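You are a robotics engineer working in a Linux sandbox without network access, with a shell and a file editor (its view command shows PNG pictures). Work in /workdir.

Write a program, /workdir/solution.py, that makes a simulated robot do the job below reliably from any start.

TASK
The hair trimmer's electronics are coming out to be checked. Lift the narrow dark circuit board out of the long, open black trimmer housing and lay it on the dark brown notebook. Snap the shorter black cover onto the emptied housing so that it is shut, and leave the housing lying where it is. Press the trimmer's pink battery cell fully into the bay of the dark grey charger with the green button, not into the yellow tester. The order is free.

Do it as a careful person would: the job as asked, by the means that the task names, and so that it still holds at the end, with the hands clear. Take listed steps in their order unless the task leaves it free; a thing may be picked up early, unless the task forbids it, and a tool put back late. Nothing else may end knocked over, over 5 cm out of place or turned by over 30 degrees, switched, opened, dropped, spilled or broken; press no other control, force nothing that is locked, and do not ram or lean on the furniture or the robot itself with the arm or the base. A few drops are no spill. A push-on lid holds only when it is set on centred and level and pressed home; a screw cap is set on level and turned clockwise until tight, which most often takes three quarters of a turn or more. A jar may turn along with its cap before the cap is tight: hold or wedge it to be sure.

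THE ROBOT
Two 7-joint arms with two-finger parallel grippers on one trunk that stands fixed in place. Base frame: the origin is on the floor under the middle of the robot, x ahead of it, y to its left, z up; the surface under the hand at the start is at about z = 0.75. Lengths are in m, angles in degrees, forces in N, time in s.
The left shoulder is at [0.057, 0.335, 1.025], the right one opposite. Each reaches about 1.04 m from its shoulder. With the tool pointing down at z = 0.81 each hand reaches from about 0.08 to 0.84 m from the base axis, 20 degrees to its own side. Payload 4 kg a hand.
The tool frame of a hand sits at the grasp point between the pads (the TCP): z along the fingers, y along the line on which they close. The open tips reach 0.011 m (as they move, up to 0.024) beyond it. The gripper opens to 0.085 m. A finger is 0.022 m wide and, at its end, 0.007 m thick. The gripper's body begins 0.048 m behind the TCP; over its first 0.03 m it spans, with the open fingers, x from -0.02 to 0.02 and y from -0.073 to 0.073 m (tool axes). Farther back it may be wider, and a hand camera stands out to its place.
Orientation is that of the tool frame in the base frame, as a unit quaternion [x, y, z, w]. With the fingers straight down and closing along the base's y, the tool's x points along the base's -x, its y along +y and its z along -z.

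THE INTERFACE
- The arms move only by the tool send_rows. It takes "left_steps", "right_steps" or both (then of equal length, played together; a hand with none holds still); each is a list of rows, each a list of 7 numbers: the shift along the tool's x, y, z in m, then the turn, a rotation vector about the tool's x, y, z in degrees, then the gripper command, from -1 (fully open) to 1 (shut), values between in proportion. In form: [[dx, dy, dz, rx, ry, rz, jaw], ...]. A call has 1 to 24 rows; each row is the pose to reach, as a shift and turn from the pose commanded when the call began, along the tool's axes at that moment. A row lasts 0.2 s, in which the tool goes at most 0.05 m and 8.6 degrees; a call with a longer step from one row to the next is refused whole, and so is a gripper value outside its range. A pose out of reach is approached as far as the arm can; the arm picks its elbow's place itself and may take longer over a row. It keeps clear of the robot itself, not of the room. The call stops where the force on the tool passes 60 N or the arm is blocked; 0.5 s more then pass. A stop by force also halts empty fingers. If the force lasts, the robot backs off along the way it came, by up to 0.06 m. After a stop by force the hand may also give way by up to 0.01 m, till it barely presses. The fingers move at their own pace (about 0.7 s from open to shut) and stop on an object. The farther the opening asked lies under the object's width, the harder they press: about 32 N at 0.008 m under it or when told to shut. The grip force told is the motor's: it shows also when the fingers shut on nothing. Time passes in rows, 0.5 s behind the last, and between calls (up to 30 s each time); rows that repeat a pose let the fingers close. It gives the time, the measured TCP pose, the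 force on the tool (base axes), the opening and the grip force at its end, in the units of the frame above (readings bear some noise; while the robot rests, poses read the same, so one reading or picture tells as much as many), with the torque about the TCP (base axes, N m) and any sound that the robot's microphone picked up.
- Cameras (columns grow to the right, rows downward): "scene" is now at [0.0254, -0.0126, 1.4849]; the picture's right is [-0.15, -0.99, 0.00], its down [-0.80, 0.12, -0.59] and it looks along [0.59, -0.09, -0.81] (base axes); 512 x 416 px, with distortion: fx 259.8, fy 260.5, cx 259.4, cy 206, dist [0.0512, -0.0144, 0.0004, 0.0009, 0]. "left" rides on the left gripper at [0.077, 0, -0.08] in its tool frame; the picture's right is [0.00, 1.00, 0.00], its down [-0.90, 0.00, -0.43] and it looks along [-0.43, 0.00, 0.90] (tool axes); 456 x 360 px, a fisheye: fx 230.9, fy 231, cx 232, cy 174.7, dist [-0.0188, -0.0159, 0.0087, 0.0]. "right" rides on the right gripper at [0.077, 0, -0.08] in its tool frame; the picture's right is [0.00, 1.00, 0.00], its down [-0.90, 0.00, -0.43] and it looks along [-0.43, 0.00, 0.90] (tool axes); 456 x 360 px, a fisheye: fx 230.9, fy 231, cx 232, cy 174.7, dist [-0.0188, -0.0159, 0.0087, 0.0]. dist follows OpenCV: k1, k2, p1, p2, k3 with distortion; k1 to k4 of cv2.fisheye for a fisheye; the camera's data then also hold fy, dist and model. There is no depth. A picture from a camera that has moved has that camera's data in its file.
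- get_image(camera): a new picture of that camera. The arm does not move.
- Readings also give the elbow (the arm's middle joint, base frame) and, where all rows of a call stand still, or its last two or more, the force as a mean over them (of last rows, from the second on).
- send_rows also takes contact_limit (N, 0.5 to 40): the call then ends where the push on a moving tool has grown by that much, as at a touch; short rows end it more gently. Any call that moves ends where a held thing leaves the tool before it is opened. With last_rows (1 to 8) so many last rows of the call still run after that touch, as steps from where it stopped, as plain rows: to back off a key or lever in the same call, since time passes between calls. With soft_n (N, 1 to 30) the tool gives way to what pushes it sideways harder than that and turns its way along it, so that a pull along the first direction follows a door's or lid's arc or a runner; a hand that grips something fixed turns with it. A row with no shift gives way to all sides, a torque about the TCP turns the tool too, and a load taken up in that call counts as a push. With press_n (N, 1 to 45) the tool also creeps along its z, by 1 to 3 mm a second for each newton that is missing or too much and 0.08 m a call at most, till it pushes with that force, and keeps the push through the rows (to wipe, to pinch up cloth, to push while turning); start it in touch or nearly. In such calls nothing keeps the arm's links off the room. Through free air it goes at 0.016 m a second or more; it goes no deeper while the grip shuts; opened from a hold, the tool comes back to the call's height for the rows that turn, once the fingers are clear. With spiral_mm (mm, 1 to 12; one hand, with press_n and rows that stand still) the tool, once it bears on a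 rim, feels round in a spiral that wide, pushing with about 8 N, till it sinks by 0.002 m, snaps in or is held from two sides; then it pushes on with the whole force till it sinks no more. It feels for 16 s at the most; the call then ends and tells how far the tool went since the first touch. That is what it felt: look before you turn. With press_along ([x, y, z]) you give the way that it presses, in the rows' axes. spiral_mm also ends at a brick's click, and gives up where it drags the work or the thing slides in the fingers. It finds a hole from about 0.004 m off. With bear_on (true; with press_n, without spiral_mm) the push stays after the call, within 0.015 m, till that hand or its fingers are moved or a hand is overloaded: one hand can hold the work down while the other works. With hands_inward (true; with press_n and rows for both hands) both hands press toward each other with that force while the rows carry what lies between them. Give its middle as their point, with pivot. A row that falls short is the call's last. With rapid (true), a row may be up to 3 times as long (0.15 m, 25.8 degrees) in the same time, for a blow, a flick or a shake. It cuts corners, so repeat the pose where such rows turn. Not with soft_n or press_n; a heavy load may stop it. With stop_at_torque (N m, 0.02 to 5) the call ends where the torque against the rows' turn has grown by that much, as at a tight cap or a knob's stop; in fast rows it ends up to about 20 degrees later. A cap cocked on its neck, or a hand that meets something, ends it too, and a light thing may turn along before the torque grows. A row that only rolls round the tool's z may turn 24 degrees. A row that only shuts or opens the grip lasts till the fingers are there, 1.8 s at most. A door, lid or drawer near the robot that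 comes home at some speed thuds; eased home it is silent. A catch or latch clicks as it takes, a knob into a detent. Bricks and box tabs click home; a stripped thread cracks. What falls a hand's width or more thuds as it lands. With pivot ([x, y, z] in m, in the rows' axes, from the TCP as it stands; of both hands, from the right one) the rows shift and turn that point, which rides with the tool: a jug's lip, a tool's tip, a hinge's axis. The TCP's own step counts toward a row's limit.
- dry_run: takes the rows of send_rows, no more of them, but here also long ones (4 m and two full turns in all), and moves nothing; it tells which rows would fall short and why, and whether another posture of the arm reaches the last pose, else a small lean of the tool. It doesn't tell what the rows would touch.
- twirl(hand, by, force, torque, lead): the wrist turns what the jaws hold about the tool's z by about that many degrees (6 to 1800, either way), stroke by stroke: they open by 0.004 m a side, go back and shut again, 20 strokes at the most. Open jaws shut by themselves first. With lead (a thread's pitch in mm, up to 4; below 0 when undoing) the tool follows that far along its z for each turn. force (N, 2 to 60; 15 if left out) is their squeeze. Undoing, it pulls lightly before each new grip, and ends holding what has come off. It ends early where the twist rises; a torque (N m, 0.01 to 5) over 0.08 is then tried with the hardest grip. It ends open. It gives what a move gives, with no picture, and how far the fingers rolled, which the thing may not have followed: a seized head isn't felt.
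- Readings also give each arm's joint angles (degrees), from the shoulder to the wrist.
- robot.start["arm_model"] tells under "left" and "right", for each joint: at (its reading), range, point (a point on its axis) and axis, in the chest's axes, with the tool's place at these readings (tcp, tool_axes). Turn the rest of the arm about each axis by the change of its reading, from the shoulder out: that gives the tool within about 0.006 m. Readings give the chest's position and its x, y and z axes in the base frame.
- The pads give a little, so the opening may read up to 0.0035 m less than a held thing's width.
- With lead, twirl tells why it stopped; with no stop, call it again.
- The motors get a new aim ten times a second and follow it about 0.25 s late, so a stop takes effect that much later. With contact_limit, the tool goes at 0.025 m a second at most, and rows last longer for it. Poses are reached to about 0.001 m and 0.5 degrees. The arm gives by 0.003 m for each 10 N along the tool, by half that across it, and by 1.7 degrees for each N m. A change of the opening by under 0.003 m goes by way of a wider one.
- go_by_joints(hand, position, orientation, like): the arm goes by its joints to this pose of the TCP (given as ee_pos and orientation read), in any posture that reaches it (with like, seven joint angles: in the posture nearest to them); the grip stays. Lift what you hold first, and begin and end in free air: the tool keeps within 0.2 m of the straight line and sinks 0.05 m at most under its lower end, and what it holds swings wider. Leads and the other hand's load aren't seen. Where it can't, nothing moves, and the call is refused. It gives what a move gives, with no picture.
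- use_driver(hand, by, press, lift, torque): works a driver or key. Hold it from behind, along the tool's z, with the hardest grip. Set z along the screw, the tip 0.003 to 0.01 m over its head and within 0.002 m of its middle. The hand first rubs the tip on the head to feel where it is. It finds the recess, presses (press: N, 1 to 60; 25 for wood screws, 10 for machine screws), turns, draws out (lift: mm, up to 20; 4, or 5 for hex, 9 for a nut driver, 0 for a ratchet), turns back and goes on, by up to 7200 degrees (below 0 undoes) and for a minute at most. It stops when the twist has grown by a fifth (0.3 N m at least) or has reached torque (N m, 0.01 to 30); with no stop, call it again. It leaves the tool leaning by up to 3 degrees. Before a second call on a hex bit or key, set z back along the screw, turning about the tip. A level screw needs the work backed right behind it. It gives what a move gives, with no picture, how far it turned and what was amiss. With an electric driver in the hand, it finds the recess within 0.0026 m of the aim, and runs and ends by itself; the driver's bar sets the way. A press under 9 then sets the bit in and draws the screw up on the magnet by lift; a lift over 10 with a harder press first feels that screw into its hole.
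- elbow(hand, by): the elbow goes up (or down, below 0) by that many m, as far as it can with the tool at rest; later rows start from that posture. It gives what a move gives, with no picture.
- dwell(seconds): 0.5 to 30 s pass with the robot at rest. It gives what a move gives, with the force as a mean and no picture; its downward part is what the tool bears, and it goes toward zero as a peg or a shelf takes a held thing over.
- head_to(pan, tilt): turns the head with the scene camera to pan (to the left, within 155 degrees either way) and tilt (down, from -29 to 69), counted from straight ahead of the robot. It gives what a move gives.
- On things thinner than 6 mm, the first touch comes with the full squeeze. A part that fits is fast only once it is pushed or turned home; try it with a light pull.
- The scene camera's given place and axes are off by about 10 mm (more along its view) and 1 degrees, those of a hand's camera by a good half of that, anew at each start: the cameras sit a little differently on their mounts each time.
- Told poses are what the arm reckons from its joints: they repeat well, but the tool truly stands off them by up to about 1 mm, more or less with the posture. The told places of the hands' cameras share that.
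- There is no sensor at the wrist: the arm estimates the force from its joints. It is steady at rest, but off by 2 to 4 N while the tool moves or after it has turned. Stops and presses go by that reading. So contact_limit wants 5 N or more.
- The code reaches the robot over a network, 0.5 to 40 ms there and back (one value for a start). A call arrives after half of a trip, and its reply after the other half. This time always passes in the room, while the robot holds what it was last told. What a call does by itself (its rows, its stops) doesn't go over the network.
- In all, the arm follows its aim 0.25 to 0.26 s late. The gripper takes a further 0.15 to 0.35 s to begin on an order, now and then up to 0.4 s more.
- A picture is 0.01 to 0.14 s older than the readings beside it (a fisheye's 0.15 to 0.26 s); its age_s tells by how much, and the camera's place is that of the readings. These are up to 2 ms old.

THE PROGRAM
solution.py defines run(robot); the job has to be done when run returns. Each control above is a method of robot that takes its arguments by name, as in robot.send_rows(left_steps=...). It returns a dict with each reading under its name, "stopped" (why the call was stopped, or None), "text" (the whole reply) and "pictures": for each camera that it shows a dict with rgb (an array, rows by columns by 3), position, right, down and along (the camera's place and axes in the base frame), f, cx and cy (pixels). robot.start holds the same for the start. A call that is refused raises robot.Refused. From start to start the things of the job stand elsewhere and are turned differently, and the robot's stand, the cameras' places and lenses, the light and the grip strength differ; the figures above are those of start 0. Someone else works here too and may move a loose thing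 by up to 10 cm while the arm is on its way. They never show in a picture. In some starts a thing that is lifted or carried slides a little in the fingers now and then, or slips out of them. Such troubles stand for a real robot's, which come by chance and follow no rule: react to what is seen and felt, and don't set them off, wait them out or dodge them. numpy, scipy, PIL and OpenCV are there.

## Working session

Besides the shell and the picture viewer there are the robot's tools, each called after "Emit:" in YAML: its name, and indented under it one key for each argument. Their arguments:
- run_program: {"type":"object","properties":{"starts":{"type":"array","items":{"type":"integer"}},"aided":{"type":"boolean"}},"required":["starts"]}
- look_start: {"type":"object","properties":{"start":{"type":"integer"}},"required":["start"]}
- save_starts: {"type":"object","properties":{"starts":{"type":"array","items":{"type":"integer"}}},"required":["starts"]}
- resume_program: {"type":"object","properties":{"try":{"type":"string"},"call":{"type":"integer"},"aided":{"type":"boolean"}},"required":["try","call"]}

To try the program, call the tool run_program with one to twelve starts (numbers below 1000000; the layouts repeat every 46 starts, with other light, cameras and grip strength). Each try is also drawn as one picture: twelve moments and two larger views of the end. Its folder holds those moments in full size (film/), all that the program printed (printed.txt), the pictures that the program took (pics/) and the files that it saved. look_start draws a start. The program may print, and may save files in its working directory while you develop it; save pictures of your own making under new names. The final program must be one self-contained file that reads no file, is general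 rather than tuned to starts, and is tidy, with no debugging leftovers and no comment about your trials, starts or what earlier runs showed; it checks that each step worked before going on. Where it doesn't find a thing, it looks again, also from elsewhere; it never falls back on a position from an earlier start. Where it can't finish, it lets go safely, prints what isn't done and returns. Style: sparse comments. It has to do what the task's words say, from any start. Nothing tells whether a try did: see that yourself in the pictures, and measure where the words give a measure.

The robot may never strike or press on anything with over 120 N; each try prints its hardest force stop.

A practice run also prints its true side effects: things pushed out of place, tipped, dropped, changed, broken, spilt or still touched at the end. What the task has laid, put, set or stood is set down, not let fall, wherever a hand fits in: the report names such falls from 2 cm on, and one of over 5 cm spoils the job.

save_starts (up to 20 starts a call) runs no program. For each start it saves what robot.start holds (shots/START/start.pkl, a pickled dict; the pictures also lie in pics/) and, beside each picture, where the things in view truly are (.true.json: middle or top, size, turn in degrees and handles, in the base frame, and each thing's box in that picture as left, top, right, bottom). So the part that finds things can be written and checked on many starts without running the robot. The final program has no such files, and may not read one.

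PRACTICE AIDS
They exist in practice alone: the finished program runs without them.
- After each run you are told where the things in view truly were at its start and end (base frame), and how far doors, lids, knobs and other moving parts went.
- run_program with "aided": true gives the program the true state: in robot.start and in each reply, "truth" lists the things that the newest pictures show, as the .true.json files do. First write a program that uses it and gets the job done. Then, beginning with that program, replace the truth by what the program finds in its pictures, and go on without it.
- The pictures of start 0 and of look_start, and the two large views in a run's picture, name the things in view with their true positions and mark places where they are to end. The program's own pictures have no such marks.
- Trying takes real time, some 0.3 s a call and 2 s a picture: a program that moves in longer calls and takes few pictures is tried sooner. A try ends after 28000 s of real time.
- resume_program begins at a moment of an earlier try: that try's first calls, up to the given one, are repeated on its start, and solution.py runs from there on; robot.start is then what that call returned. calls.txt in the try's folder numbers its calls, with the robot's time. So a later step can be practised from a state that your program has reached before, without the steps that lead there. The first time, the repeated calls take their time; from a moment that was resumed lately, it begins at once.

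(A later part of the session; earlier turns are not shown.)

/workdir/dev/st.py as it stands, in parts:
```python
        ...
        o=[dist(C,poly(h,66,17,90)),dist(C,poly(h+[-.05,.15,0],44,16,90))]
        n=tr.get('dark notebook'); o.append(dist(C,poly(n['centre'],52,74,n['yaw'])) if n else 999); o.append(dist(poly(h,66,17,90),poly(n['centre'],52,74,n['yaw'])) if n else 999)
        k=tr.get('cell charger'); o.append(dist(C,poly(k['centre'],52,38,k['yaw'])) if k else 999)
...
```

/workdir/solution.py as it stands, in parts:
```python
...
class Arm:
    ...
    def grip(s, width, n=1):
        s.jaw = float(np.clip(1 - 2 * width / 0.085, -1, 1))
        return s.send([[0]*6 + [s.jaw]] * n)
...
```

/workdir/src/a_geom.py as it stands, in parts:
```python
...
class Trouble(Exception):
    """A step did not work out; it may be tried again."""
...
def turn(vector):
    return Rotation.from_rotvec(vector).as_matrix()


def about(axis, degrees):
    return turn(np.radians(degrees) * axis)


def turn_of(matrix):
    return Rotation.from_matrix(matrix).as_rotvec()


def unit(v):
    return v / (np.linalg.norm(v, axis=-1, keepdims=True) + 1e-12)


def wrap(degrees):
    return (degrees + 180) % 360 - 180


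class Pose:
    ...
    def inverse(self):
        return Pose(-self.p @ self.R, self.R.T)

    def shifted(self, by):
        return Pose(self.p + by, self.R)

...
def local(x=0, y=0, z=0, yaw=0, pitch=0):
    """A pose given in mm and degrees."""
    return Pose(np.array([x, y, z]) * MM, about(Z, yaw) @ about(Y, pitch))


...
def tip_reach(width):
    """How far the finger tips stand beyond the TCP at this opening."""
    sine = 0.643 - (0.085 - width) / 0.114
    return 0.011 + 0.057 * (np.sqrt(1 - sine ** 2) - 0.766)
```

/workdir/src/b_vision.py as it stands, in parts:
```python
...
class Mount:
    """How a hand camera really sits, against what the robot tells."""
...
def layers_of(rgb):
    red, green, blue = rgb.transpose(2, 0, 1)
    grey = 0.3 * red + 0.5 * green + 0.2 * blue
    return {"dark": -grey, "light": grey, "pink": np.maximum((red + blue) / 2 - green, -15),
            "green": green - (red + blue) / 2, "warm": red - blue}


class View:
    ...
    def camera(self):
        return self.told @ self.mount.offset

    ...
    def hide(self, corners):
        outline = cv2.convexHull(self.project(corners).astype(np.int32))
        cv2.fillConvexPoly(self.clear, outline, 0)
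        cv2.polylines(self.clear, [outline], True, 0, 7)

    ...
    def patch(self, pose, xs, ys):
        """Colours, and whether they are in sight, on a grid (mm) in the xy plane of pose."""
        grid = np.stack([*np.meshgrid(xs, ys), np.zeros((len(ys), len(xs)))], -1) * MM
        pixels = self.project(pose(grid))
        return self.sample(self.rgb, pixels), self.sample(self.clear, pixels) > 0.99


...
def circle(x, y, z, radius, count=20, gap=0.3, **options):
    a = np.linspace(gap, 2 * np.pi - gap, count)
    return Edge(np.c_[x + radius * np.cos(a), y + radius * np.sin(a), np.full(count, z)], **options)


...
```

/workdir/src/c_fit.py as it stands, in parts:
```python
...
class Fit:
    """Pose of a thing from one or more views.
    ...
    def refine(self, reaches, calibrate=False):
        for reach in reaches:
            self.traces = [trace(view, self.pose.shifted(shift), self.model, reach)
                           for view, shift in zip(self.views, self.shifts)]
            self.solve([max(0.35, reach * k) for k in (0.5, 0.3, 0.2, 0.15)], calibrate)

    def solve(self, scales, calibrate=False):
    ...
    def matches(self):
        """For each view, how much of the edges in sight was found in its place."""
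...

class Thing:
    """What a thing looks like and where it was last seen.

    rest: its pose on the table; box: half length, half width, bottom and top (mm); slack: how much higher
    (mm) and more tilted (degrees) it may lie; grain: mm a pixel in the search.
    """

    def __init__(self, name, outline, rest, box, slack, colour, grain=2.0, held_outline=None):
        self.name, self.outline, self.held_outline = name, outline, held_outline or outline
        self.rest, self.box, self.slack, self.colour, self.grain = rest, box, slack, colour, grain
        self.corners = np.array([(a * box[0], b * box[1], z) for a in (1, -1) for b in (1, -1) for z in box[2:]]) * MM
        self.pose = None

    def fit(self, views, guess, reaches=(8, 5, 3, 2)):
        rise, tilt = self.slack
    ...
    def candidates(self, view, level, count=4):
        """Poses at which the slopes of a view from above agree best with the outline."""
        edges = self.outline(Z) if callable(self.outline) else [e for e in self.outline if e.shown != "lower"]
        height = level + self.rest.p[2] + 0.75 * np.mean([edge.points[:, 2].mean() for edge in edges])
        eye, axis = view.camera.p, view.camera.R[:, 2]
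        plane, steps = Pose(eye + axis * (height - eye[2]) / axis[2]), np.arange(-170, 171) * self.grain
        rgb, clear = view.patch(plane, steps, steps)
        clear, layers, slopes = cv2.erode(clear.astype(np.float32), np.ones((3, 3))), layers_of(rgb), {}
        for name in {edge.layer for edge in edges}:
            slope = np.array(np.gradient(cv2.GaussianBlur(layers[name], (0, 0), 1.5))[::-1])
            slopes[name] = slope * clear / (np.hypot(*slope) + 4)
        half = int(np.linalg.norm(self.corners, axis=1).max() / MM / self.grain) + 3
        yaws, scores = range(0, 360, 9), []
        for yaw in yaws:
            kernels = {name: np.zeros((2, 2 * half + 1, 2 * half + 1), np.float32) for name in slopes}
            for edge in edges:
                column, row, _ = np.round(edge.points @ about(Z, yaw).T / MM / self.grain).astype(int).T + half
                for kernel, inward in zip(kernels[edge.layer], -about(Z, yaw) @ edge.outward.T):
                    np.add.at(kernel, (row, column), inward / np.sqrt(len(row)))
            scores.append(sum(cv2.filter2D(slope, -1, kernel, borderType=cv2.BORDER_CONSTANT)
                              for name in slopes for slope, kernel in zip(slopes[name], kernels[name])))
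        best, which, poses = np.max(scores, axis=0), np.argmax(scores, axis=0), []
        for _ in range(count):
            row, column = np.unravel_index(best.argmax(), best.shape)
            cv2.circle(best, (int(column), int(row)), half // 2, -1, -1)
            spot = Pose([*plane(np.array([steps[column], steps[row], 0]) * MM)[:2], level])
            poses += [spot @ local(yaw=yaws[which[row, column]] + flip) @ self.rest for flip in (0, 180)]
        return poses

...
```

View /workdir/dev/a.png

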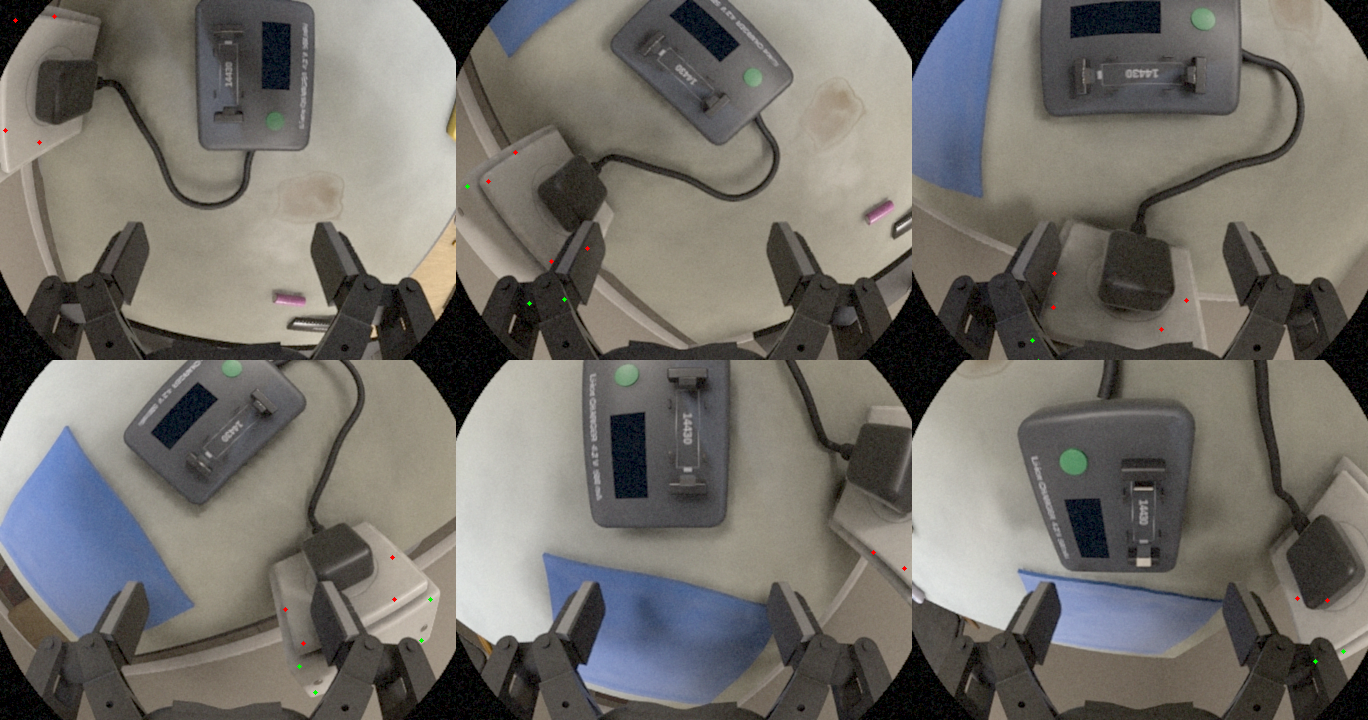

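```bash
cd /workdir && python - <<'E'
s=open('src/c_fit.py').read()
s=s[:s.index("class Thing:")]
open('src/c_fit.py','w').write(s)
E
cat > src/d_things.py <<'E'
class Thing:
    """What a thing looks like and where it was last seen.

    rest: its pose on the table; box: half length, half width, bottom and top (mm); slack: how much higher (mm),
    more rolled and more pitched (degrees) it may lie; sight: how far above and before it the camera goes (m);
    grain: mm a pixel in the search.
    """

    def __init__(self, name, outline, rest, box, slack, sight, colour, grain=2.0, held_outline=None):
        self.name, self.outline, self.held_outline = name, outline, held_outline or outline
        self.rest, self.box, self.slack, self.sight = rest, box, slack, sight
        self.colour, self.grain = colour, grain
        self.corners = np.array([(a * box[0], b * box[1], z) for a in (1, -1) for b in (1, -1) for z in box[2:]]) * MM
        self.pose, self.views = None, []

    def fit(self, views, guess, reaches=(8, 5, 3, 2), firm=False):
        slack = np.minimum(self.slack, (0.5, 0.2, 0.2)) if firm else self.slack
        return Fit(views, self.outline, guess, [15, 15, *slack, 12], about(Z, guess.yaw), reaches)

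    def settle(self, views, reaches=(8, 5, 3, 2)):
        """Takes the pose that agrees with all these views."""
        fit = self.fit(views, self.pose, reaches)
        if fit.matches.min() < 0.45:
            raise Trouble(f"the {self.name} does not look the same from all sides")
        self.pose, self.views = fit.pose, views

    def still_there(self, view, within=0.002):
        fit = self.fit([view], self.pose, firm=True)
        shift, angle = fit.pose.gap(self.pose)
        if fit.match < 0.5 or shift > within or angle > 1000 * within:
            return False
        if fit.pose.gap(self.pose)[0] < 0.002:
            self.settle(self.views[-5:] + [view], (3, 2))
        return True

    def candidates(self, view, count=4):
        """Poses at which the slopes of a view from above agree best with the outline."""
        edges = self.outline(Z) if callable(self.outline) else [e for e in self.outline if e.shown != "lower"]
        height = TABLE + self.rest.p[2] + 0.75 * np.mean([edge.points[:, 2].mean() for edge in edges])
        eye, axis = view.camera.p, unit(view.camera.R[:, 2] - Z)
        plane, steps = Pose(eye + axis * (height - eye[2]) / axis[2]), np.arange(-170, 171) * self.grain
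        rgb, clear = view.patch(plane, steps, steps)
        clear, layers, slopes = cv2.erode(clear.astype(np.float32), np.ones((3, 3))), layers_of(rgb), {}
        for name in {edge.layer for edge in edges}:
            slope = np.array(np.gradient(cv2.GaussianBlur(layers[name], (0, 0), 1.5))[::-1])
            slopes[name] = slope * clear / (np.hypot(*slope) + 4)
        half = int(np.linalg.norm(self.corners, axis=1).max() / MM / self.grain) + 3
        yaws, scores = range(0, 360, 9), []
        for yaw in yaws:
            kernels = {name: np.zeros((2, 2 * half + 1, 2 * half + 1), np.float32) for name in slopes}
            for edge in edges:
                column, row, _ = np.round(edge.points @ about(Z, yaw).T / MM / self.grain).astype(int).T + half
                for kernel, inward in zip(kernels[edge.layer], -about(Z, yaw) @ edge.outward.T):
                    np.add.at(kernel, (row, column), inward / np.sqrt(len(row)))
            scores.append(sum(cv2.filter2D(slope, -1, kernel, borderType=cv2.BORDER_CONSTANT)
                              for name in slopes for slope, kernel in zip(slopes[name], kernels[name])))
        best, which, poses = np.max(scores, axis=0), np.argmax(scores, axis=0), []
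        for _ in range(count):
            row, column = np.unravel_index(best.argmax(), best.shape)
            cv2.circle(best, (int(column), int(row)), half // 2, -1, -1)
            spot = Pose([*plane(np.array([steps[column], steps[row], 0]) * MM)[:2], TABLE])
            poses += [spot @ local(yaw=yaws[which[row, column]] + flip) @ self.rest for flip in (0, 180)]
        return poses

    def likeness(self, fit):
        """The fit's match, lowered where the colours are wrong or the thing is not in plain sight on the bench."""
        view, grid = fit.views[0], np.linspace(-1, 1, 11)
        middle, (length, width) = fit.pose @ local(z=np.mean(self.box[2:])), self.box[:2]
        seen = view.patch(middle, grid * length, grid * width)[1]
        inside = view.patch(middle, 0.7 * grid * length, 0.6 * grid * width)[0].reshape(-1, 3) / view.brightness
        around, in_sight = view.patch(middle, grid * (length + 70), grid * (width + 70))
        if seen.mean() < 0.7 or not -0.012 < fit.pose.p[2] - TABLE - self.rest.p[2] < 0.045:
            return 0.0
        bare = np.percentile(np.append(around[in_sight].mean(axis=1), 0), 75) / view.brightness
        return fit.match * np.clip(self.colour(inside), 0, 1) * np.clip(bare / 0.7, 0, 1)

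    def sightings(self, view):
        """Likeness and pose of what may be this thing in a view, the best first."""
        fits = [self.fit([view], pose) for pose in self.candidates(view)]
        return sorted(((self.likeness(fit), fit.pose) for fit in fits), key=lambda pair: -pair[0])


def dark(colours):
    return (0.9 - np.percentile(colours.mean(axis=1), 20)) / 0.3


def brown(colours):
    red, green, _ = np.median(colours, axis=0)
    return min(dark(colours), (red / (green + 0.01) - 0.9) / 0.2)


def pink(colours):
    red, green, blue = np.median(colours, axis=0)
    return min((red / (green + 0.01) - 1) / 0.3, (blue - green) / (abs(red - green) + 0.01) / 0.42)


E
cat > src/e_hand.py <<'E'
# ---------------------------------------------------------------- the arms

class Hand:
    OPEN = 0.085
    CAMERA = np.array([0.077, 0, -0.08])

    def __init__(self, robot, name):
        self.robot, self.name = robot, name
        self.side = 1 if name == "left" else -1
        self.shoulder = np.array([0.057, 0.335 * self.side])
        self.mount, self.opening, self.heard = Mount(), self.OPEN, ""
        self.load = self.grip = self.held_width = self.source = None
        self.read(robot.start)
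        self.aim = self.pose

    def read(self, reply):
        name = self.name
        self.pose = Pose(reply[name + "_ee_pos"], Rotation.from_quat(reply[name + "_orientation"]).as_matrix())
        self.force, self.width = np.array(reply[name + "_force"]), reply[name + "_grip_width"]
        self.wrist, self.stopped = reply[name + "_joint angles"][6], reply.get("stopped")
        self.heard += "".join(row for row in reply["text"].splitlines() if "heard" in row)

    def bearing(self, point):
        return np.degrees(np.arctan2(point[1] - self.shoulder[1], point[0] - self.shoulder[0]))

    def roll(self, pose):
        """About where the wrist's last joint stands at this pose; it ends at 175 degrees either way."""
        return wrap(160 - self.side * (pose.yaw - self.bearing(pose.p)))

    def yaw_for(self, point, roll):
        return self.bearing(point) + self.side * (160 - roll)

    def reaches(self, point):
        return np.linalg.norm(point[:2] - self.shoulder) < 0.78 and point[0] > 0.08

    def send(self, path, touching=False, **options):
        steps = [self.aim.inverse() @ pose for pose in path]
        jaw = float(np.clip(1 - 2 * self.opening / self.OPEN, -1, 1))
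        rows = [[*step.p.tolist(), *np.degrees(turn_of(step.R)).tolist(), jaw] for step in steps]
        self.read(self.robot.send_rows(**{self.name + "_steps": rows}, **options))
        self.aim = path[-1]
        shift, angle = self.aim.gap(self.pose)
        if self.stopped or not touching:
            # In free air the readings tell where the arm really aims.
            share = 1.0 if self.stopped or shift > 0.002 or angle > 1 else 0.35
            error = self.aim.inverse() @ self.pose
            self.aim = self.aim @ Pose(share * error.p, turn(share * turn_of(error.R)))
        if self.load and self.width < self.held_width - 0.0032:
            thing, self.load = self.load, None
            thing.pose = Pose([*self.pose(self.grip.p)[:2], TABLE]) @ thing.rest
            raise Trouble(f"the {thing.name} slipped out of the fingers")

    def move(self, goal, step=0.035, touching=False, **options):
        """Goes in a straight line, turning the way round that the wrist allows."""
        start = self.aim
        swing = wrap(self.bearing(goal.p) - self.bearing(start.p))
        spin = wrap(goal.yaw - start.yaw)
        if abs(spin) > 25:
            wanted = swing - self.side * (self.roll(goal) - self.wrist)
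            spin += 360 * round((wanted - spin) / 360)
        lean = turn_of((about(Z, spin) @ start.R).T @ goal.R)
        count = int(max(start.gap(goal)[0] / step, (abs(spin) + np.degrees(np.linalg.norm(lean))) / 7)) + 1
        path = [Pose(start.p + t * (goal.p - start.p), about(Z, t * spin) @ start.R @ turn(t * lean))
                for t in np.arange(1, count + 1) / count] + [goal]
        for first in range(0, count, 20):
            last = first + 20 >= count
            self.send(path[first:] if last else path[first:first + 20], touching or not last, **options)
            if self.stopped:
                return False
        return True

    def go(self, goal, step=0.035):
        for _ in range(3):
            self.move(goal, step)
            shift, angle = self.pose.gap(goal)
            if shift < 0.002 and angle < 1.2:
                return
        raise Trouble(f"the {self.name} hand does not get there")

    def travel(self, goal):
        """Up, across and down; what is held stays low."""
        level, step = (TABLE + 0.07, 0.02) if self.load else (TABLE + 0.125, 0.035)
        here = self.aim
        if np.linalg.norm((goal.p - here.p)[:2]) > 0.015 or here.gap(goal)[1] > 10:
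            if here.p[2] < level - 0.005:
                self.go(Pose([*here.p[:2], level], here.R), step)
            if goal.p[2] < level - 0.005:
                self.go(Pose([*goal.p[:2], level], goal.R), step)
        self.go(goal, step)

    def set_opening(self, opening, touching=False):
        self.opening = opening
        self.send([self.aim] * 3, touching)

    def press(self, goal, force, start=5, early=3):
        """Pushes along the fingers in short steps; tells how far (mm) the tool stays short of the goal."""
        free, self.heard = self.force, ""
        self.move(goal @ local(z=-start), 0.004, touching=True)
        for depth in np.arange(1.5 - start, 0.55 * force + 12, 1.5):
            self.move(goal @ local(z=depth), touching=True)
            push, short = (free - self.force) @ goal.R[:, 2], -goal.inverse()(self.pose.p)[2] / MM
            if push > (8 if short > early else 18 if "snap" in self.heard else force) or short < -8:
                break
        self.move(self.aim @ local(z=min(0, 1 - depth - short)), 0.004, touching=True)
        return short

    def withdraw(self, by=30):
        self.go(self.pose @ local(z=-by), 0.01)

    def release(self, opening):
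        thing, self.load = self.load, None
        thing.pose, thing.views = self.pose @ self.grip, []
        self.set_opening(opening, touching=True)
        self.withdraw()

    def lay_down(self, goal):
        """Lowers what is held until it touches, and lets go."""
        if self.move(goal.shifted(-0.008 * Z), 0.003, contact_limit=6):
            self.move(self.aim.shifted(-0.02 * Z), 0.003, contact_limit=6)
        self.release(self.held_width + 0.01)

    def look(self, point, yaw, height, before=0.0, pitch=0.0):
        """A view with the camera at a height above a point, and so far before it."""
        yaw = self.yaw_for(point, np.clip(self.roll(Pose(point, about(Z, yaw))), -150, 150))
        R = about(Z, yaw) @ FINGERS_DOWN.R @ about(Y, pitch)
        if not self.load and self.pose.p[2] > TABLE + 0.06:
            self.opening = self.OPEN
        self.travel(Pose(point + height * Z - before * about(Z, yaw)[:, 0] - R @ self.CAMERA, R))
        if not self.load and self.width < self.OPEN - 0.003:
            self.set_opening(self.OPEN)
        return self.view()

    def view(self):
        view = View(self.robot.get_image(camera=self.name)["pictures"][self.name], self.mount, self.pose, self.width)
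        if self.load:
            self.measure_grip(view)
            view.hide((self.pose @ self.grip)(self.load.corners))
        return view

    def measure_grip(self, view):
        """Follows a thing that has slid or turned between the pads."""
        def fit(slide, reaches):
            guess = self.pose @ local(x=slide) @ self.grip
            return Fit([view], self.load.held_outline, guess, self.load.play, self.pose.R, reaches)

        best = fit(0, (3, 2, 2))
        if best.match < 0.8:
            others = [fit(slide, (6, 4, 3, 2)) for slide in range(-20, 21, 4)]
            best = max([best, *others], key=lambda other: other.match + 0.05 * (other is best))
        self.sure = best.match > 0.5
        if self.sure:
            self.grip = self.pose.inverse() @ best.pose

    def park(self):
        point = np.array([0.36, 0.38 * self.side, TABLE + 0.3])
        self.travel(Pose(point, about(Z, self.yaw_for(point, 125)) @ FINGERS_DOWN.R))


E
cat > src/f_job.py <<'E'
# ---------------------------------------------------------------- the job

BOARD_BED = local(24.5, 0, 2)
COVER_SEAT = local(22, 0, 13.3)
BAY = local(0, 16.8, 7)


def holds(tips, width, turns, aside=0.0):
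    """Poses of the tool in a thing's frame, with the finger tips at this height (mm)."""
    return [local(0, aside, tips + tip_reach(width) / MM, yaw) @ FINGERS_DOWN for yaw in turns]


class Job:
    def __init__(self, robot):
        self.left, self.right = Hand(robot, "left"), Hand(robot, "right")
        self.housing = Thing("housing", HOUSING_OUTLINE, local(), (66, 18, 0, 14), (3, 0.1, 0.1), (0.18, 0.025), dark)
        self.notebook = Thing("notebook", NOTEBOOK_OUTLINE, local(), (53, 74, 0, 11), (3, 0.1, 0.1), (0.28, 0.04),
                              brown, 3.0)
        self.charger = Thing("charger", CHARGER_OUTLINE, local(z=25), (52, 38, -24, 13), (4, 4, 4), (0.18, 0.035), dark)
        self.board = Thing("board", BOARD_OUTLINE, local(z=2), (44, 13, 0, 16), (6, 0.1, 3), (0.16, 0.015), dark, 1.0)
        self.cover = Thing("cover", COVER_OUTLINE + COVER_REST, local(z=4.5, pitch=5), (45, 16.5, -3, 12),
                           (6, 0.1, 3), (0.16, 0.04), dark, held_outline=COVER_OUTLINE)
        self.cell = Thing("cell", cell_outline, local(z=7), (22, 7, -7, 7), (4, 0.1, 0.5), (0.15, 0.077), pink, 1.8)
        self.board.play = [4, 1, 2, 0.5, 5, 1]
        self.cover.play = [6, 0.5, 2, 0.1, 3, 1]
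        self.cell.play = [6, 0.3, 0.7, 0.1, 0.7, 0.2]
        self.surveys = []
        self.snapped = False

    def confirm(self, hand, thing, guess):
        """Looks closely at where a thing is thought to be."""
        point, yaw = guess.p, hand.yaw_for(guess.p, 125)
        for _ in range(3):
            view = hand.look(np.array([*point[:2], TABLE + thing.rest.p[2]]), yaw, thing.sight[0] + 0.03, 0.035)
            likeness, pose = thing.sightings(view)[0]
            centred = np.linalg.norm((pose.p - point)[:2]) < 0.03
            if likeness > 0.75 and centred:
                thing.pose, thing.views = pose, [view]
                return True
            if likeness < 0.45 or not hand.reaches(pose.p):
                break
            point, yaw = pose.p, hand.yaw_for(pose.p, 60) if centred else yaw
        return False

    def wide_views(self, hand, near):
        spots = [(x, y * hand.side) for x, y in ((0.38, 0.16), (0.57, 0.3), (0.38, -0.06), (0.33, 0.38), (0.56, 0.04))]
        if near is None:
            yield from self.surveys[::-1]
        else:
            spots.insert(0, near.p[:2])
        for spot in spots:
            point = np.array([*spot, TABLE])
            self.surveys.append(hand.look(point, hand.yaw_for(point, 125), 0.38, pitch=12))
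            yield self.surveys[-1]

    def find(self, hand, thing):
        if thing.pose is not None and hand.reaches(thing.pose.p) and self.confirm(hand, thing, thing.pose):
            return
        sightings, refuted = [], []

        def check(least):
            for likeness, pose in sorted(sightings, key=lambda pair: -pair[0]):
                if likeness > least and len(refuted) < 4 and all(pose.gap(other)[0] > 0.03 for other in refuted):
                    if self.confirm(hand, thing, pose):
                        return True
                    refuted.append(pose)
            return False

        near = thing.pose if thing.pose is not None and hand.reaches(thing.pose.p) else None
        for view in self.wide_views(hand, near):
            for likeness, pose in thing.sightings(view):
                if thing is self.cover and pose.gap(self.housing.pose)[0] < 0.04:
                    likeness *= 0.8
                if hand.reaches(pose.p):
                    sightings.append((likeness, pose))
            if check(0.82):
                return
        if not check(0.55):
            raise Trouble(f"the {thing.name} is not to be seen")

    def examine(self, hand, thing, yaw):
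        """Measures a thing from two opposite sides, ending at this yaw."""
        thing.settle([hand.look(thing.pose.p, yaw + back, *thing.sight) for back in (180, 0)], (12, 8, 5, 3, 2))

    def calibrate(self, hand):
        """Finds how the hand's camera sits, from views all round the housing."""
        housing = self.housing
        self.find(hand, housing)
        fits = []
        for roll, height, before, pitch in ((125, 0.165, 0.03, 0), (55, 0.175, -0.01, 22), (-35, 0.165, 0.03, 0),
                                            (-35, 0.25, -0.04, 22), (-100, 0.17, 0.0, 12), (20, 0.16, 0.04, -5)):
            point = np.array([*housing.pose.p[:2], TABLE])
            view = hand.look(point, hand.yaw_for(point, roll), height, before, pitch)
            near = [pose for _, pose in housing.sightings(view) if abs(wrap(pose.yaw - housing.pose.yaw)) < 10]
            fits.append(max((housing.fit([view], pose) for pose in near[:1] + [housing.pose]), key=lambda f: f.match))
        views = [fit.views[0] for fit in fits]
        joint = housing.fit(views, Pose(point, housing.pose.R), ())
        joint.traces = [fit.traces[0] for fit in fits]
        joint.solve((30, 15, 8, 4, 2, 1, 0.5), calibrate=True)
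        joint.refine((4, 2, 2), calibrate=True)
        if joint.matches.min() < 0.55 or np.abs(joint.shifts).max() > 0.001:
            hand.mount.offset = Pose([0, 0, 0])
            raise Trouble("the housing does not look the same from all sides")
        hand.mount.known = True
        housing.pose, housing.views = joint.pose, views

    def pick(self, hand, thing, hold, width, opening, squeeze):
        hand.opening = opening
        hand.travel(thing.pose @ hold @ local(z=-32))
        if not thing.still_there(hand.view()):
            raise Trouble(f"the {thing.name} has been moved")
        goal = thing.pose @ hold
        hand.go(goal @ local(z=-18), 0.01)
        if not hand.move(goal, 0.004, contact_limit=8):
            hand.withdraw()
            raise Trouble(f"the fingers met something at the {thing.name}")
        hand.set_opening(squeeze, touching=True)
        if abs(hand.width - width) > 0.003:
            hand.set_opening(opening, touching=True)
            hand.withdraw()
            raise Trouble(f"the fingers missed the {thing.name}")
        hand.load, hand.grip, hand.held_width, hand.source = thing, hold.inverse(), hand.width, goal
        hand.go(goal.shifted(0.02 * Z), 0.005)

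    def bring(self, hand, target, seat, gaps, within=0.002):
        """Brings the held thing over its seat on the target; tells the tool's pose with the thing seated."""
        def goal():
            return target.pose @ seat @ hand.grip.inverse()

        stage = 0
        for _ in range(9):
            hand.travel(goal().shifted(gaps[stage] * target.pose.R[:, 2]))
            if not target.still_there(hand.view(), within):
                self.find(hand, target)
                self.examine(hand, target, (target.pose @ seat @ hand.grip.inverse()).yaw)
                stage = 0
                continue
            shift, angle = hand.pose.gap(goal().shifted(gaps[stage] * target.pose.R[:, 2]))
            if stage == len(gaps) - 1 and shift < within and angle < 1000 * within:
                return goal()
            stage = min(stage + 1, len(gaps) - 1)
        raise Trouble(f"the {hand.load.name} cannot be lined up with the {target.name}")

    def easiest(self, hand, options, *places):
        return min(options, key=lambda hold: max(abs(hand.roll(place @ hold)) for place in places))

    def push_home(self, hand, top, yaw, force):
        """Presses with the shut fingers on a point of a thing."""
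        goal = top @ local(z=tip_reach(0) / MM, yaw=yaw) @ FINGERS_DOWN
        hand.opening = 0.0
        hand.travel(goal @ local(z=-20))
        hand.set_opening(0.0)
        short = hand.press(goal, force, start=8, early=8)
        hand.withdraw()
        return short

    def board_is_on_notebook(self):
        ends = (self.notebook.pose.inverse() @ self.board.pose)(self.board.corners * [0.75, 1, 0]) / MM
        return np.all(np.abs(ends[:, :2]) < self.notebook.box[:2]) and np.all(np.abs(ends[:, 2] - 11) < 6)

    def lay_board(self):
        hand, board, notebook = self.right, self.board, self.notebook
        self.left.park()
        if not hand.mount.known:
            self.calibrate(hand)
        if board.pose is None:
            board.pose = self.housing.pose @ BOARD_BED
        self.find(hand, notebook)
        self.find(hand, board)
        if self.board_is_on_notebook():
            return
        options = holds(10.5, 0.0484, (-90, 90), 1.0)
        hold = options[0] if abs(hand.roll(board.pose @ options[0])) < 150 else options[1]
        self.examine(hand, board, (board.pose @ hold).yaw)
        self.pick(hand, board, hold, 0.0484, 0.056, 0.043)
        yaw = hand.yaw_for(notebook.pose.p, 125) - hold.yaw - notebook.pose.yaw
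        hand.lay_down(self.bring(hand, notebook, local(z=11, yaw=yaw), [0.025], 0.012))
        self.find(hand, notebook)
        self.find(hand, board)
        if not self.board_is_on_notebook():
            raise Trouble("the board does not lie on the notebook")

    def cover_error(self):
        """How far (mm) the cover is off its seat, across and in height."""
        seat = (self.housing.pose @ COVER_SEAT).inverse()
        error = ((seat @ self.cover.pose)(self.cover.corners) - self.cover.corners) / MM
        return np.abs(error[:, :2]).max(), np.abs(error[:, 2]).max()

    def shut_housing(self):
        hand, cover, housing = self.left, self.cover, self.housing
        self.right.park()
        if not hand.mount.known:
            self.calibrate(hand)
        self.find(hand, cover)
        hold = self.easiest(hand, holds(1.3, 0.0324, (0, 180)), cover.pose, housing.pose)
        self.examine(hand, cover, (cover.pose @ hold).yaw)
        self.pick(hand, cover, hold, 0.0324, 0.043, 0.0)
        for _ in range(3):
            goal = self.bring(hand, housing, COVER_SEAT, [0.028, 0.012], 0.0015)
            short = hand.press(goal, 24)
            self.snapped = "snap" in hand.heard
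            if self.snapped:
                break
            hand.withdraw(20)
        else:
            raise Trouble("the cover does not snap on")
        hand.release(0.043)
        self.examine(hand, cover, goal.yaw)
        housing.settle(cover.views)
        print("cover error", self.cover_error())

    def plus_end(self):
        """1 or -1: the end of the cell that has the white ring."""
        whiteness = {}
        for view in self.cell.views:
            end = np.sign(self.cell.pose.inverse()(view.camera.p)[0])
            grid = np.linspace(-5, 5, 21)
            face = view.patch(self.cell.pose @ local(end * 21.4, pitch=90), grid, grid)[0].min(axis=2)
            radius = np.hypot(*np.meshgrid(grid, grid))
            whiteness[end] = np.median(face[(radius > 3.5) & (radius < 5)]) / view.brightness
        print("whiteness", whiteness)
        return max(whiteness, key=whiteness.get)

    def charge_cell(self):
        hand, cell, charger = self.left, self.cell, self.charger
        self.right.park()
        if not hand.mount.known:
            self.calibrate(hand)
        self.find(hand, charger)
        self.examine(hand, charger, hand.yaw_for(charger.pose.p, 110))
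        self.find(hand, cell)
        self.examine(hand, cell, cell.pose.yaw)
        if self.plus_end() < 0:
            cell.pose = cell.pose @ local(yaw=180)
        hold = self.easiest(hand, holds(-3.8, 0.014, (0, 180)), cell.pose, charger.pose @ BAY)
        self.pick(hand, cell, hold, 0.014, 0.023, 0.0)
        for _ in range(3):
            goal = self.bring(hand, charger, BAY, [0.028, 0.016], 0.0015)
            short = hand.press(goal, 17, start=12, early=99)
            if short < 4.5:
                break
            hand.withdraw(20)
        else:
            raise Trouble("the cell does not go into the bay")
        hand.release(0.022)
        charger.settle([hand.view()])
        self.push_home(hand, charger.pose @ BAY @ local(z=7), hold.yaw, 18)
        self.examine(hand, charger, goal.yaw)
        cell.pose = charger.pose @ BAY
        cell.settle(charger.views)
        print("cell in bay", ((charger.pose @ BAY).inverse() @ cell.pose).p / MM)

    def put_back(self):
        for hand in (self.left, self.right):
            if hand.load:
                hand.travel(hand.source.shifted(0.025 * Z))
                hand.lay_down(hand.source)

    def attempt(self, step, tries=5):
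        for _ in range(tries):
            try:
                self.put_back()
                step()
                return True
            except Trouble as trouble:
                print(f"Trying again: {trouble}.")
        return False


def run(robot):
    job = Job(robot)
    emptied = job.attempt(job.lay_board)
    if not emptied:
        print("Not done: the board is not on the notebook.")
    if not (emptied and job.attempt(job.shut_housing)):
        print("Not done: the cover is not on the housing.")
    if not job.attempt(job.charge_cell):
        print("Not done: the cell is not in the charger.")
    job.attempt(job.left.park, 2)
    job.attempt(job.right.park, 2)
E
cat > dev/wrap.py <<'E'


# ---- dev logging
import pickle, time as _time
LOG = []
def _ps(P): return f"({P.p[0]*1000:.1f} {P.p[1]*1000:.1f} {P.p[2]*1000:.1f}) y{P.yaw:.1f} t{P.tilt:.1f}"
def _rel(P): return f"({P.p[0]*1000:.1f} {P.p[1]*1000:.1f} {P.p[2]*1000:.1f}) r{np.degrees(turn_of(P.R)).round(1).tolist()}"
STATE = dict(calls=0, t=0)
def _hook(cls, name, after):
    f = getattr(cls, name)
    def g(self, *a, **k):
        try: r = f(self, *a, **k)
        except Trouble as e:
            if name != 'view': print(f"[{STATE['calls']} v{len(LOG)-1}] {name} FAILED {e}")
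            raise
        m = after(self, r, *a, **k)
        if m: print(f"[{STATE['calls']} v{len(LOG)-1}] {m}")
        return r
    setattr(cls, name, g)
def _read(self, r, reply):
    STATE['calls'] += 1; STATE['t'] = reply.get('time')
    odd = [l for l in reply['text'].splitlines() if 'heard' in l or 'reach' in l or 'itself' in l]
    if reply.get('stopped') or odd: return f"   {self.name} stopped={reply.get('stopped')} {[o[:150] for o in odd]} at {_ps(self.pose)} j7 {self.wrist}"
_hook(Hand, 'read', _read)
def _view(self, v):
    STATE['calls'] += 1
    LOG.append(dict(hand=self.name, tool=(v.tool.p, v.tool.R), width=v.opening, off=(self.mount.offset.p, self.mount.offset.R), known=self.mount.known, load=self.load.name if self.load else None))
    if self.load: return f"   grip {self.load.name} {_rel(Pose(self.grip.p, FINGERS_DOWN.R @ self.grip.R))} sure {self.sure} m{STATE.get('gm', 0):.2f} w{self.width}"
_hook(Hand, 'view', _view)
_hook(Job, 'confirm', lambda s, r, h, t, g: f"confirm {t.name} {r} from {_ps(g)} -> {_ps(t.pose) if r else ''} {STATE.get('like')}")
def _sight(s, r, v): STATE['like'] = [round(float(l), 2) for l, p in r[:3]]
_hook(Thing, 'sightings', _sight)
def _fit(s, r, *a, **k): STATE['fit'] = r
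_hook(Thing, 'fit', _fit)
_hook(Thing, 'settle', lambda s, r, *a: f"   settle {s.name} {_ps(s.pose)} m{STATE['fit'].matches.round(2).tolist()} sh{np.abs(STATE['fit'].shifts).max()*1000:.2f}")
_hook(Thing, 'still_there', lambda s, r, *a: None if r else f"still_there {s.name} NO {_ps(STATE['fit'].pose)} m{STATE['fit'].match:.2f}")
_hook(Job, 'calibrate', lambda s, r, h: f"calibrate {h.name} {_rel(h.mount.offset)} housing {_ps(s.housing.pose)} m{STATE['fit'].matches.round(2).tolist()} sh{np.abs(STATE['fit'].shifts).max()*1000:.2f} sw{STATE['fit'].swell:.2f}")
_hook(Job, 'pick', lambda s, r, h, t, *a: f"pick {t.name} w{h.width} j7 {h.wrist}")
_hook(Hand, 'press', lambda s, r, *a, **k: f"press short {r:.1f} heard '{s.heard}' {STATE.pop('trace', '')}")
_hook(Hand, 'lay_down', lambda s, r, g: f"lay_down goal {_ps(g)}")
def _send(s, r, path, touching=False, **k):
    if touching and len(path) == 2: STATE['trace'] = STATE.get('trace', '') + f" {s.pose.p[2]*1000:.1f}:{s.force[2]:.0f}"
_hook(Hand, 'send', _send)
_mg = Hand.measure_grip
def _mg2(self, view):
    _mg(self, view); STATE['gm'] = Fit([view], self.load.held_outline, self.pose @ self.grip, [1e-3] * 6, None, (2,)).match
Hand.measure_grip = _mg2
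_run = run
def run(robot):
    try: _run(robot)
    finally: pickle.dump(LOG, open('log.pkl', 'wb'))
E
cat > mk.sh <<'E'
#!/bin/bash
cd /workdir; if [ "$1" = final ]; then cat src/*.py > solution.py; else cat src/*.py dev/wrap.py $1 > solution.py; fi; python -m py_compile solution.py && wc -l solution.py
E
chmod +x mk.sh; ./mk.sh
```

```text
932 solution.py
```

Emit:
run_program:
  starts: [0]

```text
start 0: the program ran to its end; ended at 440 s after 246 calls; force stops 0; side effects: board tipped; picture: runs/015_start0/film.png
truly, at the start (base frame, m): circuit board middle [0.37, 0.022, 0.76], turned 90.0 degrees; dark notebook middle [0.391, -0.351, 0.755], turned 134.0 degrees; trimmer housing middle [0.37, 0.001, 0.757], turned 90.0 degrees; battery cell middle [0.386, 0.233, 0.757], turned -93.0 degrees; cell charger bay top [0.601, 0.378, 0.774], turned 18.0 degrees; contact cleaner nozzle middle [0.584, -0.366, 0.964], slid to -0.0 (shut 0.0, open 0.003); charger button middle [0.581, 0.341, 0.775], slid to -0.0 (shut 0.0, open 0.001); contact cleaner can middle [0.584, -0.358, 0.853], turned 90.0 degrees; computer mouse middle [0.585, -0.2, 0.772], turned 174.0 degrees; cell charger cord middle [0.538, 0.401, 0.763]; cell charger middle [0.606, 0.362, 0.768], turned 18.0 degrees; cell charger plug middle [0.575, 0.477, 0.806], turned 0.0 degrees; flux tin lid middle [0.584, -0.098, 0.768], turned 90.0 degrees; stubby screwdriver middle [0.518, -0.26, 0.766], turned 95.0 degrees; flux brush middle [0.518, -0.103, 0.754], turned -92.0 degrees; flux tin middle [0.584, -0.098, 0.761], turned 90.0 degrees
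truly, at the end (base frame, m): circuit board middle [0.418, -0.114, 0.755], turned 84.0 degrees; dark notebook middle [0.391, -0.351, 0.755], turned 134.0 degrees; trimmer housing middle [0.37, 0.001, 0.757], turned 90.0 degrees; battery cell middle [0.601, 0.377, 0.781], turned 18.0 degrees; cell charger bay top [0.6, 0.378, 0.774], turned 18.0 degrees; contact cleaner nozzle middle [0.584, -0.366, 0.964], slid to -0.0 (shut 0.0, open 0.003); notebook cover middle [0.391, -0.351, 0.761], turned to -0.0 degrees (shut 0.0, open 178.0); contact cleaner can middle [0.584, -0.358, 0.853], turned 90.0 degrees; cell charger plug middle [0.575, 0.477, 0.806], turned 0.0 degrees; cell charger cord middle [0.537, 0.401, 0.763]; stubby screwdriver middle [0.518, -0.26, 0.766], turned 95.0 degrees; charger button middle [0.581, 0.341, 0.775], slid to -0.0 (shut 0.0, open 0.001); trimmer cover middle [0.32, 0.151, 0.758], turned 90.0 degrees; stiff cleaning brush middle [0.522, -0.532, 0.754], turned 93.0 degrees; clear tape roll middle [0.582, -0.298, 0.762], turned 90.0 degrees; cell charger middle [0.606, 0.362, 0.768], turned 18.0 degrees
truly, parts that move: contact cleaner nozzle slides from 0 (shut) to 3 (open) mm: -0 at the start, -0 to -0 on the way, -0 at the end; charger button slides from 0 (shut) to 1 (open) mm: -0 at the start, -0 to -0 on the way, -0 at the end; circuit board spring contact slides from -1 (shut) to 2 (open) mm: -0.6 at the start, -0.6 to -0.6 on the way, -0.6 at the end; notebook cover turns from 0 (shut) to 178 (open) degrees: -0 at the start, -0 to -0 on the way, -0 at the end; trimmer power button slides from 0 (shut) to 1 (open) mm: -0 at the start, -0 to -0 on the way, -0 at the end; motor spring clip slides from -1 (shut) to 1 (open) mm: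 -0.6 at the start, -0.6 to -0.6 on the way, -0.6 at the end; soldering iron button slides from 0 (shut) to 1 (open) mm: -0 at the start, -0 to -0 on the way, -0 at the end; circuit board button slides from 0 (shut) to 0 (open) mm: -0 at the start, -0 to -0 on the way, -0 at the end
ts end (1 is at the shoulder); short by 0.024 m and 2.0 degrees'] at (604.0 -63.5 1035.5) y-6.7 t11.7 j7 146.8
[138 v41]    right stopped=None ['right hand out of reach, approached as far as the arm can: row 1 (row 1: joint 6 at its end (1 is at the shoulder); short by 0.022 m and 2.0 degrees)'] at (605.5 -63.0 1034.4) y-6.7 t11.7 j7 146.8
[139 v41]    right stopped=None ['right hand out of reach, approached as far as the arm can: row 1 (row 1: joint 6 at its end (1 is at the shoulder); short by 0.021 m and 2.0 degrees)'] at (606.0 -61.0 1033.8) y-6.1 t11.7 j7 147.1
Trying again: the right hand does not get there.
Not done: the board is not on the notebook.
Not done: the cover is not on the housing.
[143 v42] confirm housing True from (371.1 1.1 749.5) y90.2 t0.0 -> (368.9 0.9 754.6) y90.4 t0.0 [0.95, 0.89, 0.61]
[163 v48] calibrate left (1.5 -1.3 4.6) r[-0.3, 0.0, 0.1] housing (370.8 1.7 751.1) y90.6 t0.0 m[0.95, 0.82, 0.83, 0.93, 0.94, 0.93] sh0.33 sw-0.23
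[170 v51] confirm charger True from (606.3 362.5 780.4) y18.1 t1.2 -> (606.4 362.2 776.4) y17.9 t0.8 [0.98, 0.59, 0.44]
[176 v53]    settle charger (606.6 362.4 776.1) y17.9 t0.6 m[0.97, 0.98] sh0.49
[179 v54] confirm cell True from (386.8 235.3 758.2) y86.4 t0.1 -> (386.1 233.3 758.9) y87.3 t0.1 [1.0, 1.0, 0.42]
[189 v56]    settle cell (386.5 233.3 758.7) y87.3 t0.4 m[1.0, 1.0] sh0.10
whiteness {np.float64(1.0): np.float32(0.29884332), np.float64(-1.0): np.float32(0.6944633)}
[191 v57]    settle cell (386.5 233.2 758.6) y-92.6 t0.5 m[1.0, 1.0, 0.99] sh0.09
[195 v57] pick cell w0.014 j7 55.1
[199 v58]    grip cell (2.0 0.0 20.6) r[0.1, 0.0, -179.9] sure True m0.91 w0.0137
[199 v58]    settle charger (606.8 362.4 775.9) y17.9 t0.6 m[0.97, 0.98, 1.0] sh0.48
[201 v59]    grip cell (2.0 -0.0 20.6) r[0.1, 0.0, -179.9] sure True m1.00 w0.0137
[201 v59]    settle charger (606.8 362.4 775.6) y17.9 t0.5 m[0.97, 0.98, 1.0, 1.0] sh0.54
[216 v59] press short 1.0 heard ''  814.9:1 814.3:3 813.6:4 809.9:-1 809.8:3 808.7:3 806.6:4 805.2:4 804.2:5 804.2:8 804.2:9 804.1:13 804.1:14 804.1:17
[219 v60]    settle charger (606.1 362.1 775.8) y18.0 t0.5 m[0.99] sh0.00
[237 v60] press short -2.9 heard ''  820.5:-0 818.0:-0 817.1:-1 814.9:0 813.8:0 812.8:1 811.3:1 811.0:4 810.9:6 810.9:7 810.8:11 810.8:14 810.8:16 810.8:18
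[245 v62]    settle charger (606.2 362.1 775.9) y17.8 t0.7 m[0.97, 0.99] sh0.24
[245 v62]    settle cell (601.4 377.0 783.0) y17.8 t0.7 m[1.0, 1.0] sh0.23
cell in bay [-0.03375306 -1.26132116  0.21144344]
```

```bash
cd /workdir && cut -c1-260 runs/015_start0/printed.txt | head -60; ls runs/015_start0/pics | head -5; head -12 runs/015_start0/calls.txt | cut -c1-200
```

```text
[7 v1] confirm housing True from (366.2 4.5 750.1) y90.6 t0.0 -> (367.1 2.0 753.0) y90.2 t0.0 [0.97, 0.88, 0.59]
[27 v7] calibrate right (-0.6 0.5 4.6) r[-0.4, -0.3, 0.3] housing (371.1 1.1 749.5) y90.2 t0.0 m[0.62, 0.86, 0.72, 0.95, 0.81, 0.97] sh0.19 sw-0.15
[30 v8] confirm notebook True from (391.5 -351.7 750.9) y133.9 t0.0 -> (391.8 -351.3 749.3) y133.9 t0.0 [1.0, 1.0, 0.51]
[33 v9] confirm board True from (371.0 25.6 751.5) y90.2 t0.0 -> (370.3 26.0 751.2) y90.1 t0.8 [0.86, 0.33, 0.32]
[43 v11]    settle board (370.7 25.5 751.5) y90.2 t0.4 m[0.97, 0.9] sh0.29
[47 v12]    settle board (370.8 25.7 751.6) y90.2 t0.1 m[0.96, 0.9, 0.79] sh0.41
[51 v12] pick board w0.0481 j7 113.2
[53 v12]    right stopped=stopped in row 12 (right hand): the held thing left the tool; the commanded pose is now the measured one [] at (382.1 -178.1 819.2) y-20.4 t0.2 j7 117.5
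[53 v12] send FAILED the board slipped out of the fingers
Trying again: the board slipped out of the fingers.
[57 v13] confirm notebook True from (391.8 -351.3 749.3) y133.9 t0.0 -> (391.4 -351.1 749.9) y133.9 t0.0 [1.0, 1.0, 0.43]
[60 v14] confirm board False from (383.1 -178.3 752.0) y0.0 t0.0 ->  [0.42, 0.41, 0.4]
[72 v19]    right stopped=None ['right hand out of reach, approached as far as the arm can: row 13 (row 13: joint 6 at its end (1 is at the shoulder); short by 0.024 m and 2.0 degrees'] at (605.0 -64.0 1034.0) y-6.8 t11.7 j7 146.5
[73 v19]    right stopped=None ['right hand out of reach, approached as far as the arm can: row 1 (row 1: joint 6 at its end (1 is at the shoulder); short by 0.022 m and 2.0 degrees)'] at (605.6 -62.5 1034.2) y-6.2 t11.8 j7 146.9
[74 v19]    right stopped=None ['right hand out of reach, approached as far as the arm can: row 1 (row 1: joint 6 at its end (1 is at the shoulder); short by 0.02 m and 2.0 degrees)'] at (606.0 -60.4 1034.1) y-6.2 t11.8 j7 146.8
Trying again: the right hand does not get there.
[77 v20] confirm notebook True from (391.4 -351.1 749.9) y133.9 t0.0 -> (391.1 -351.2 749.8) y133.9 t0.0 [1.0, 1.0, 0.45]
[80 v21] confirm board False from (383.1 -178.3 752.0) y0.0 t0.0 ->  [0.43, 0.36, 0.32]
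[92 v26]    right stopped=None ['right hand out of reach, approached as far as the arm can: row 13 (row 13: joint 6 at its end (1 is at the shoulder); short by 0.024 m and 2.0 degrees'] at (604.7 -64.5 1034.7) y-6.6 t11.8 j7 147.0
[93 v26]    right stopped=None ['right hand out of reach, approached as far as the arm can: row 1 (row 1: joint 6 at its end (1 is at the shoulder); short by 0.022 m and 2.0 degrees)'] at (605.1 -62.6 1034.4) y-6.6 t11.8 j7 146.9
[94 v26]    right stopped=None ['right hand out of reach, approached as far as the arm can: row 1 (row 1: joint 6 at its end (1 is at the shoulder); short by 0.021 m and 2.0 degrees)'] at (606.5 -60.5 1034.5) y-6.2 t11.3 j7 147.2
Trying again: the right hand does not get there.
[97 v27] confirm notebook True from (391.1 -351.2 749.8) y133.9 t0.0 -> (392.3 -351.2 750.0) y133.8 t0.0 [1.0, 1.0, 0.49]
[100 v28] confirm board False from (383.1 -178.3 752.0) y0.0 t0.0 ->  [0.38, 0.34, 0.34]
[112 v33]    right stopped=None ['right hand out of reach, approached as far as the arm can: row 13 (row 13: joint 6 at its end (1 is at the shoulder); short by 0.024 m and 2.0 degrees'] at (604.8 -63.5 1033.9) y-6.6 t12.0 j7 147.2
[113 v33]    right stopped=None ['right hand out of reach, approached as far as the arm can: row 1 (row 1: joint 6 at its end (1 is at the shoulder); short by 0.021 m and 2.0 degrees)'] at (605.3 -62.0 1033.7) y-6.6 t11.9 j7 147.0
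[114 v33]    right stopped=None ['right hand out of reach, approached as far as the arm can: row 1 (row 1: joint 6 at its end (1 is at the shoulder); short by 0.02 m and 2.0 degrees)'] at (605.7 -60.1 1033.6) y-6.0 t11.4 j7 147.4
Trying again: the right hand does not get there.
[118 v34] confirm notebook True from (392.3 -351.2 750.0) y133.8 t0.0 -> (391.5 -351.2 750.2) y133.8 t0.0 [1.0, 1.0, 0.48]
[125 v36] confirm board False from (383.1 -178.3 752.0) y0.0 t0.0 ->  [0.31, 0.3, 0.2]
[137 v41]    right stopped=None ['right hand out of reach, approached as far as the arm can: row 13 (row 13: joint 6 at its end (1 is at the shoulder); short by 0.024 m and 2.0 degrees'] at (604.0 -63.5 1035.5) y-6.7 t11.7 j7 146.8
[138 v41]    right stopped=None ['right hand out of reach, approached as far as the arm can: row 1 (row 1: joint 6 at its end (1 is at the shoulder); short by 0.022 m and 2.0 degrees)'] at (605.5 -63.0 1034.4) y-6.7 t11.7 j7 146.8
[139 v41]    right stopped=None ['right hand out of reach, approached as far as the arm can: row 1 (row 1: joint 6 at its end (1 is at the shoulder); short by 0.021 m and 2.0 degrees)'] at (606.0 -61.0 1033.8) y-6.1 t11.7 j7 147.1
Trying again: the right hand does not get there.
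Not done: the board is not on the notebook.
Not done: the cover is not on the housing.
[143 v42] confirm housing True from (371.1 1.1 749.5) y90.2 t0.0 -> (368.9 0.9 754.6) y90.4 t0.0 [0.95, 0.89, 0.61]
[163 v48] calibrate left (1.5 -1.3 4.6) r[-0.3, 0.0, 0.1] housing (370.8 1.7 751.1) y90.6 t0.0 m[0.95, 0.82, 0.83, 0.93, 0.94, 0.93] sh0.33 sw-0.23
[170 v51] confirm charger True from (606.3 362.5 780.4) y18.1 t1.2 -> (606.4 362.2 776.4) y17.9 t0.8 [0.98, 0.59, 0.44]
[176 v53]    settle charger (606.6 362.4 776.1) y17.9 t0.6 m[0.97, 0.98] sh0.49
[179 v54] confirm cell True from (386.8 235.3 758.2) y86.4 t0.1 -> (386.1 233.3 758.9) y87.3 t0.1 [1.0, 1.0, 0.42]
[189 v56]    settle cell (386.5 233.3 758.7) y87.3 t0.4 m[1.0, 1.0] sh0.10
whiteness {np.float64(1.0): np.float32(0.29884332), np.float64(-1.0): np.float32(0.6944633)}
[191 v57]    settle cell (386.5 233.2 758.6) y-92.6 t0.5 m[1.0, 1.0, 0.99] sh0.09
[195 v57] pick cell w0.014 j7 55.1
[199 v58]    grip cell (2.0 0.0 20.6) r[0.1, 0.0, -179.9] sure True m0.91 w0.0137
[199 v58]    settle charger (606.8 362.4 775.9) y17.9 t0.6 m[0.97, 0.98, 1.0] sh0.48
[201 v59]    grip cell (2.0 -0.0 20.6) r[0.1, 0.0, -179.9] sure True m1.00 w0.0137
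[201 v59]    settle charger (606.8 362.4 775.6) y17.9 t0.5 m[0.97, 0.98, 1.0, 1.0] sh0.54
[216 v59] press short 1.0 heard ''  814.9:1 814.3:3 813.6:4 809.9:-1 809.8:3 808.7:3 806.6:4 805.2:4 804.2:5 804.2:8 804.2:9 804.1:13 804.1:14 804.1:17
[219 v60]    settle charger (606.1 362.1 775.8) y18.0 t0.5 m[0.99] sh0.00
[237 v60] press short -2.9 heard ''  820.5:-0 818.0:-0 817.1:-1 814.9:0 813.8:0 812.8:1 811.3:1 811.0:4 810.9:6 810.9:7 810.8:11 810.8:14 810.8:16 810.8:18
[245 v62]    settle charger (606.2 362.1 775.9) y17.8 t0.7 m[0.97, 0.99] sh0.24
[245 v62]    settle cell (601.4 377.0 783.0) y17.8 t0.7 m[1.0, 1.0] sh0.23
cell in bay [-0.03375306 -1.26132116  0.21144344]
000_left.json
000_left.png
000_right.json
000_right.png
000_scene.json
1 2.2 s send_rows
2 3.5 s send_rows
3 3.5 s get_image
4 6.5 s send_rows
5 6.5 s get_image
6 8.4 s send_rows
7 8.4 s get_image
8 10.4 s send_rows
9 14.0 s send_rows
10 15.1 s send_rows
11 15.1 s get_image
12 17.2 s send_rows
```

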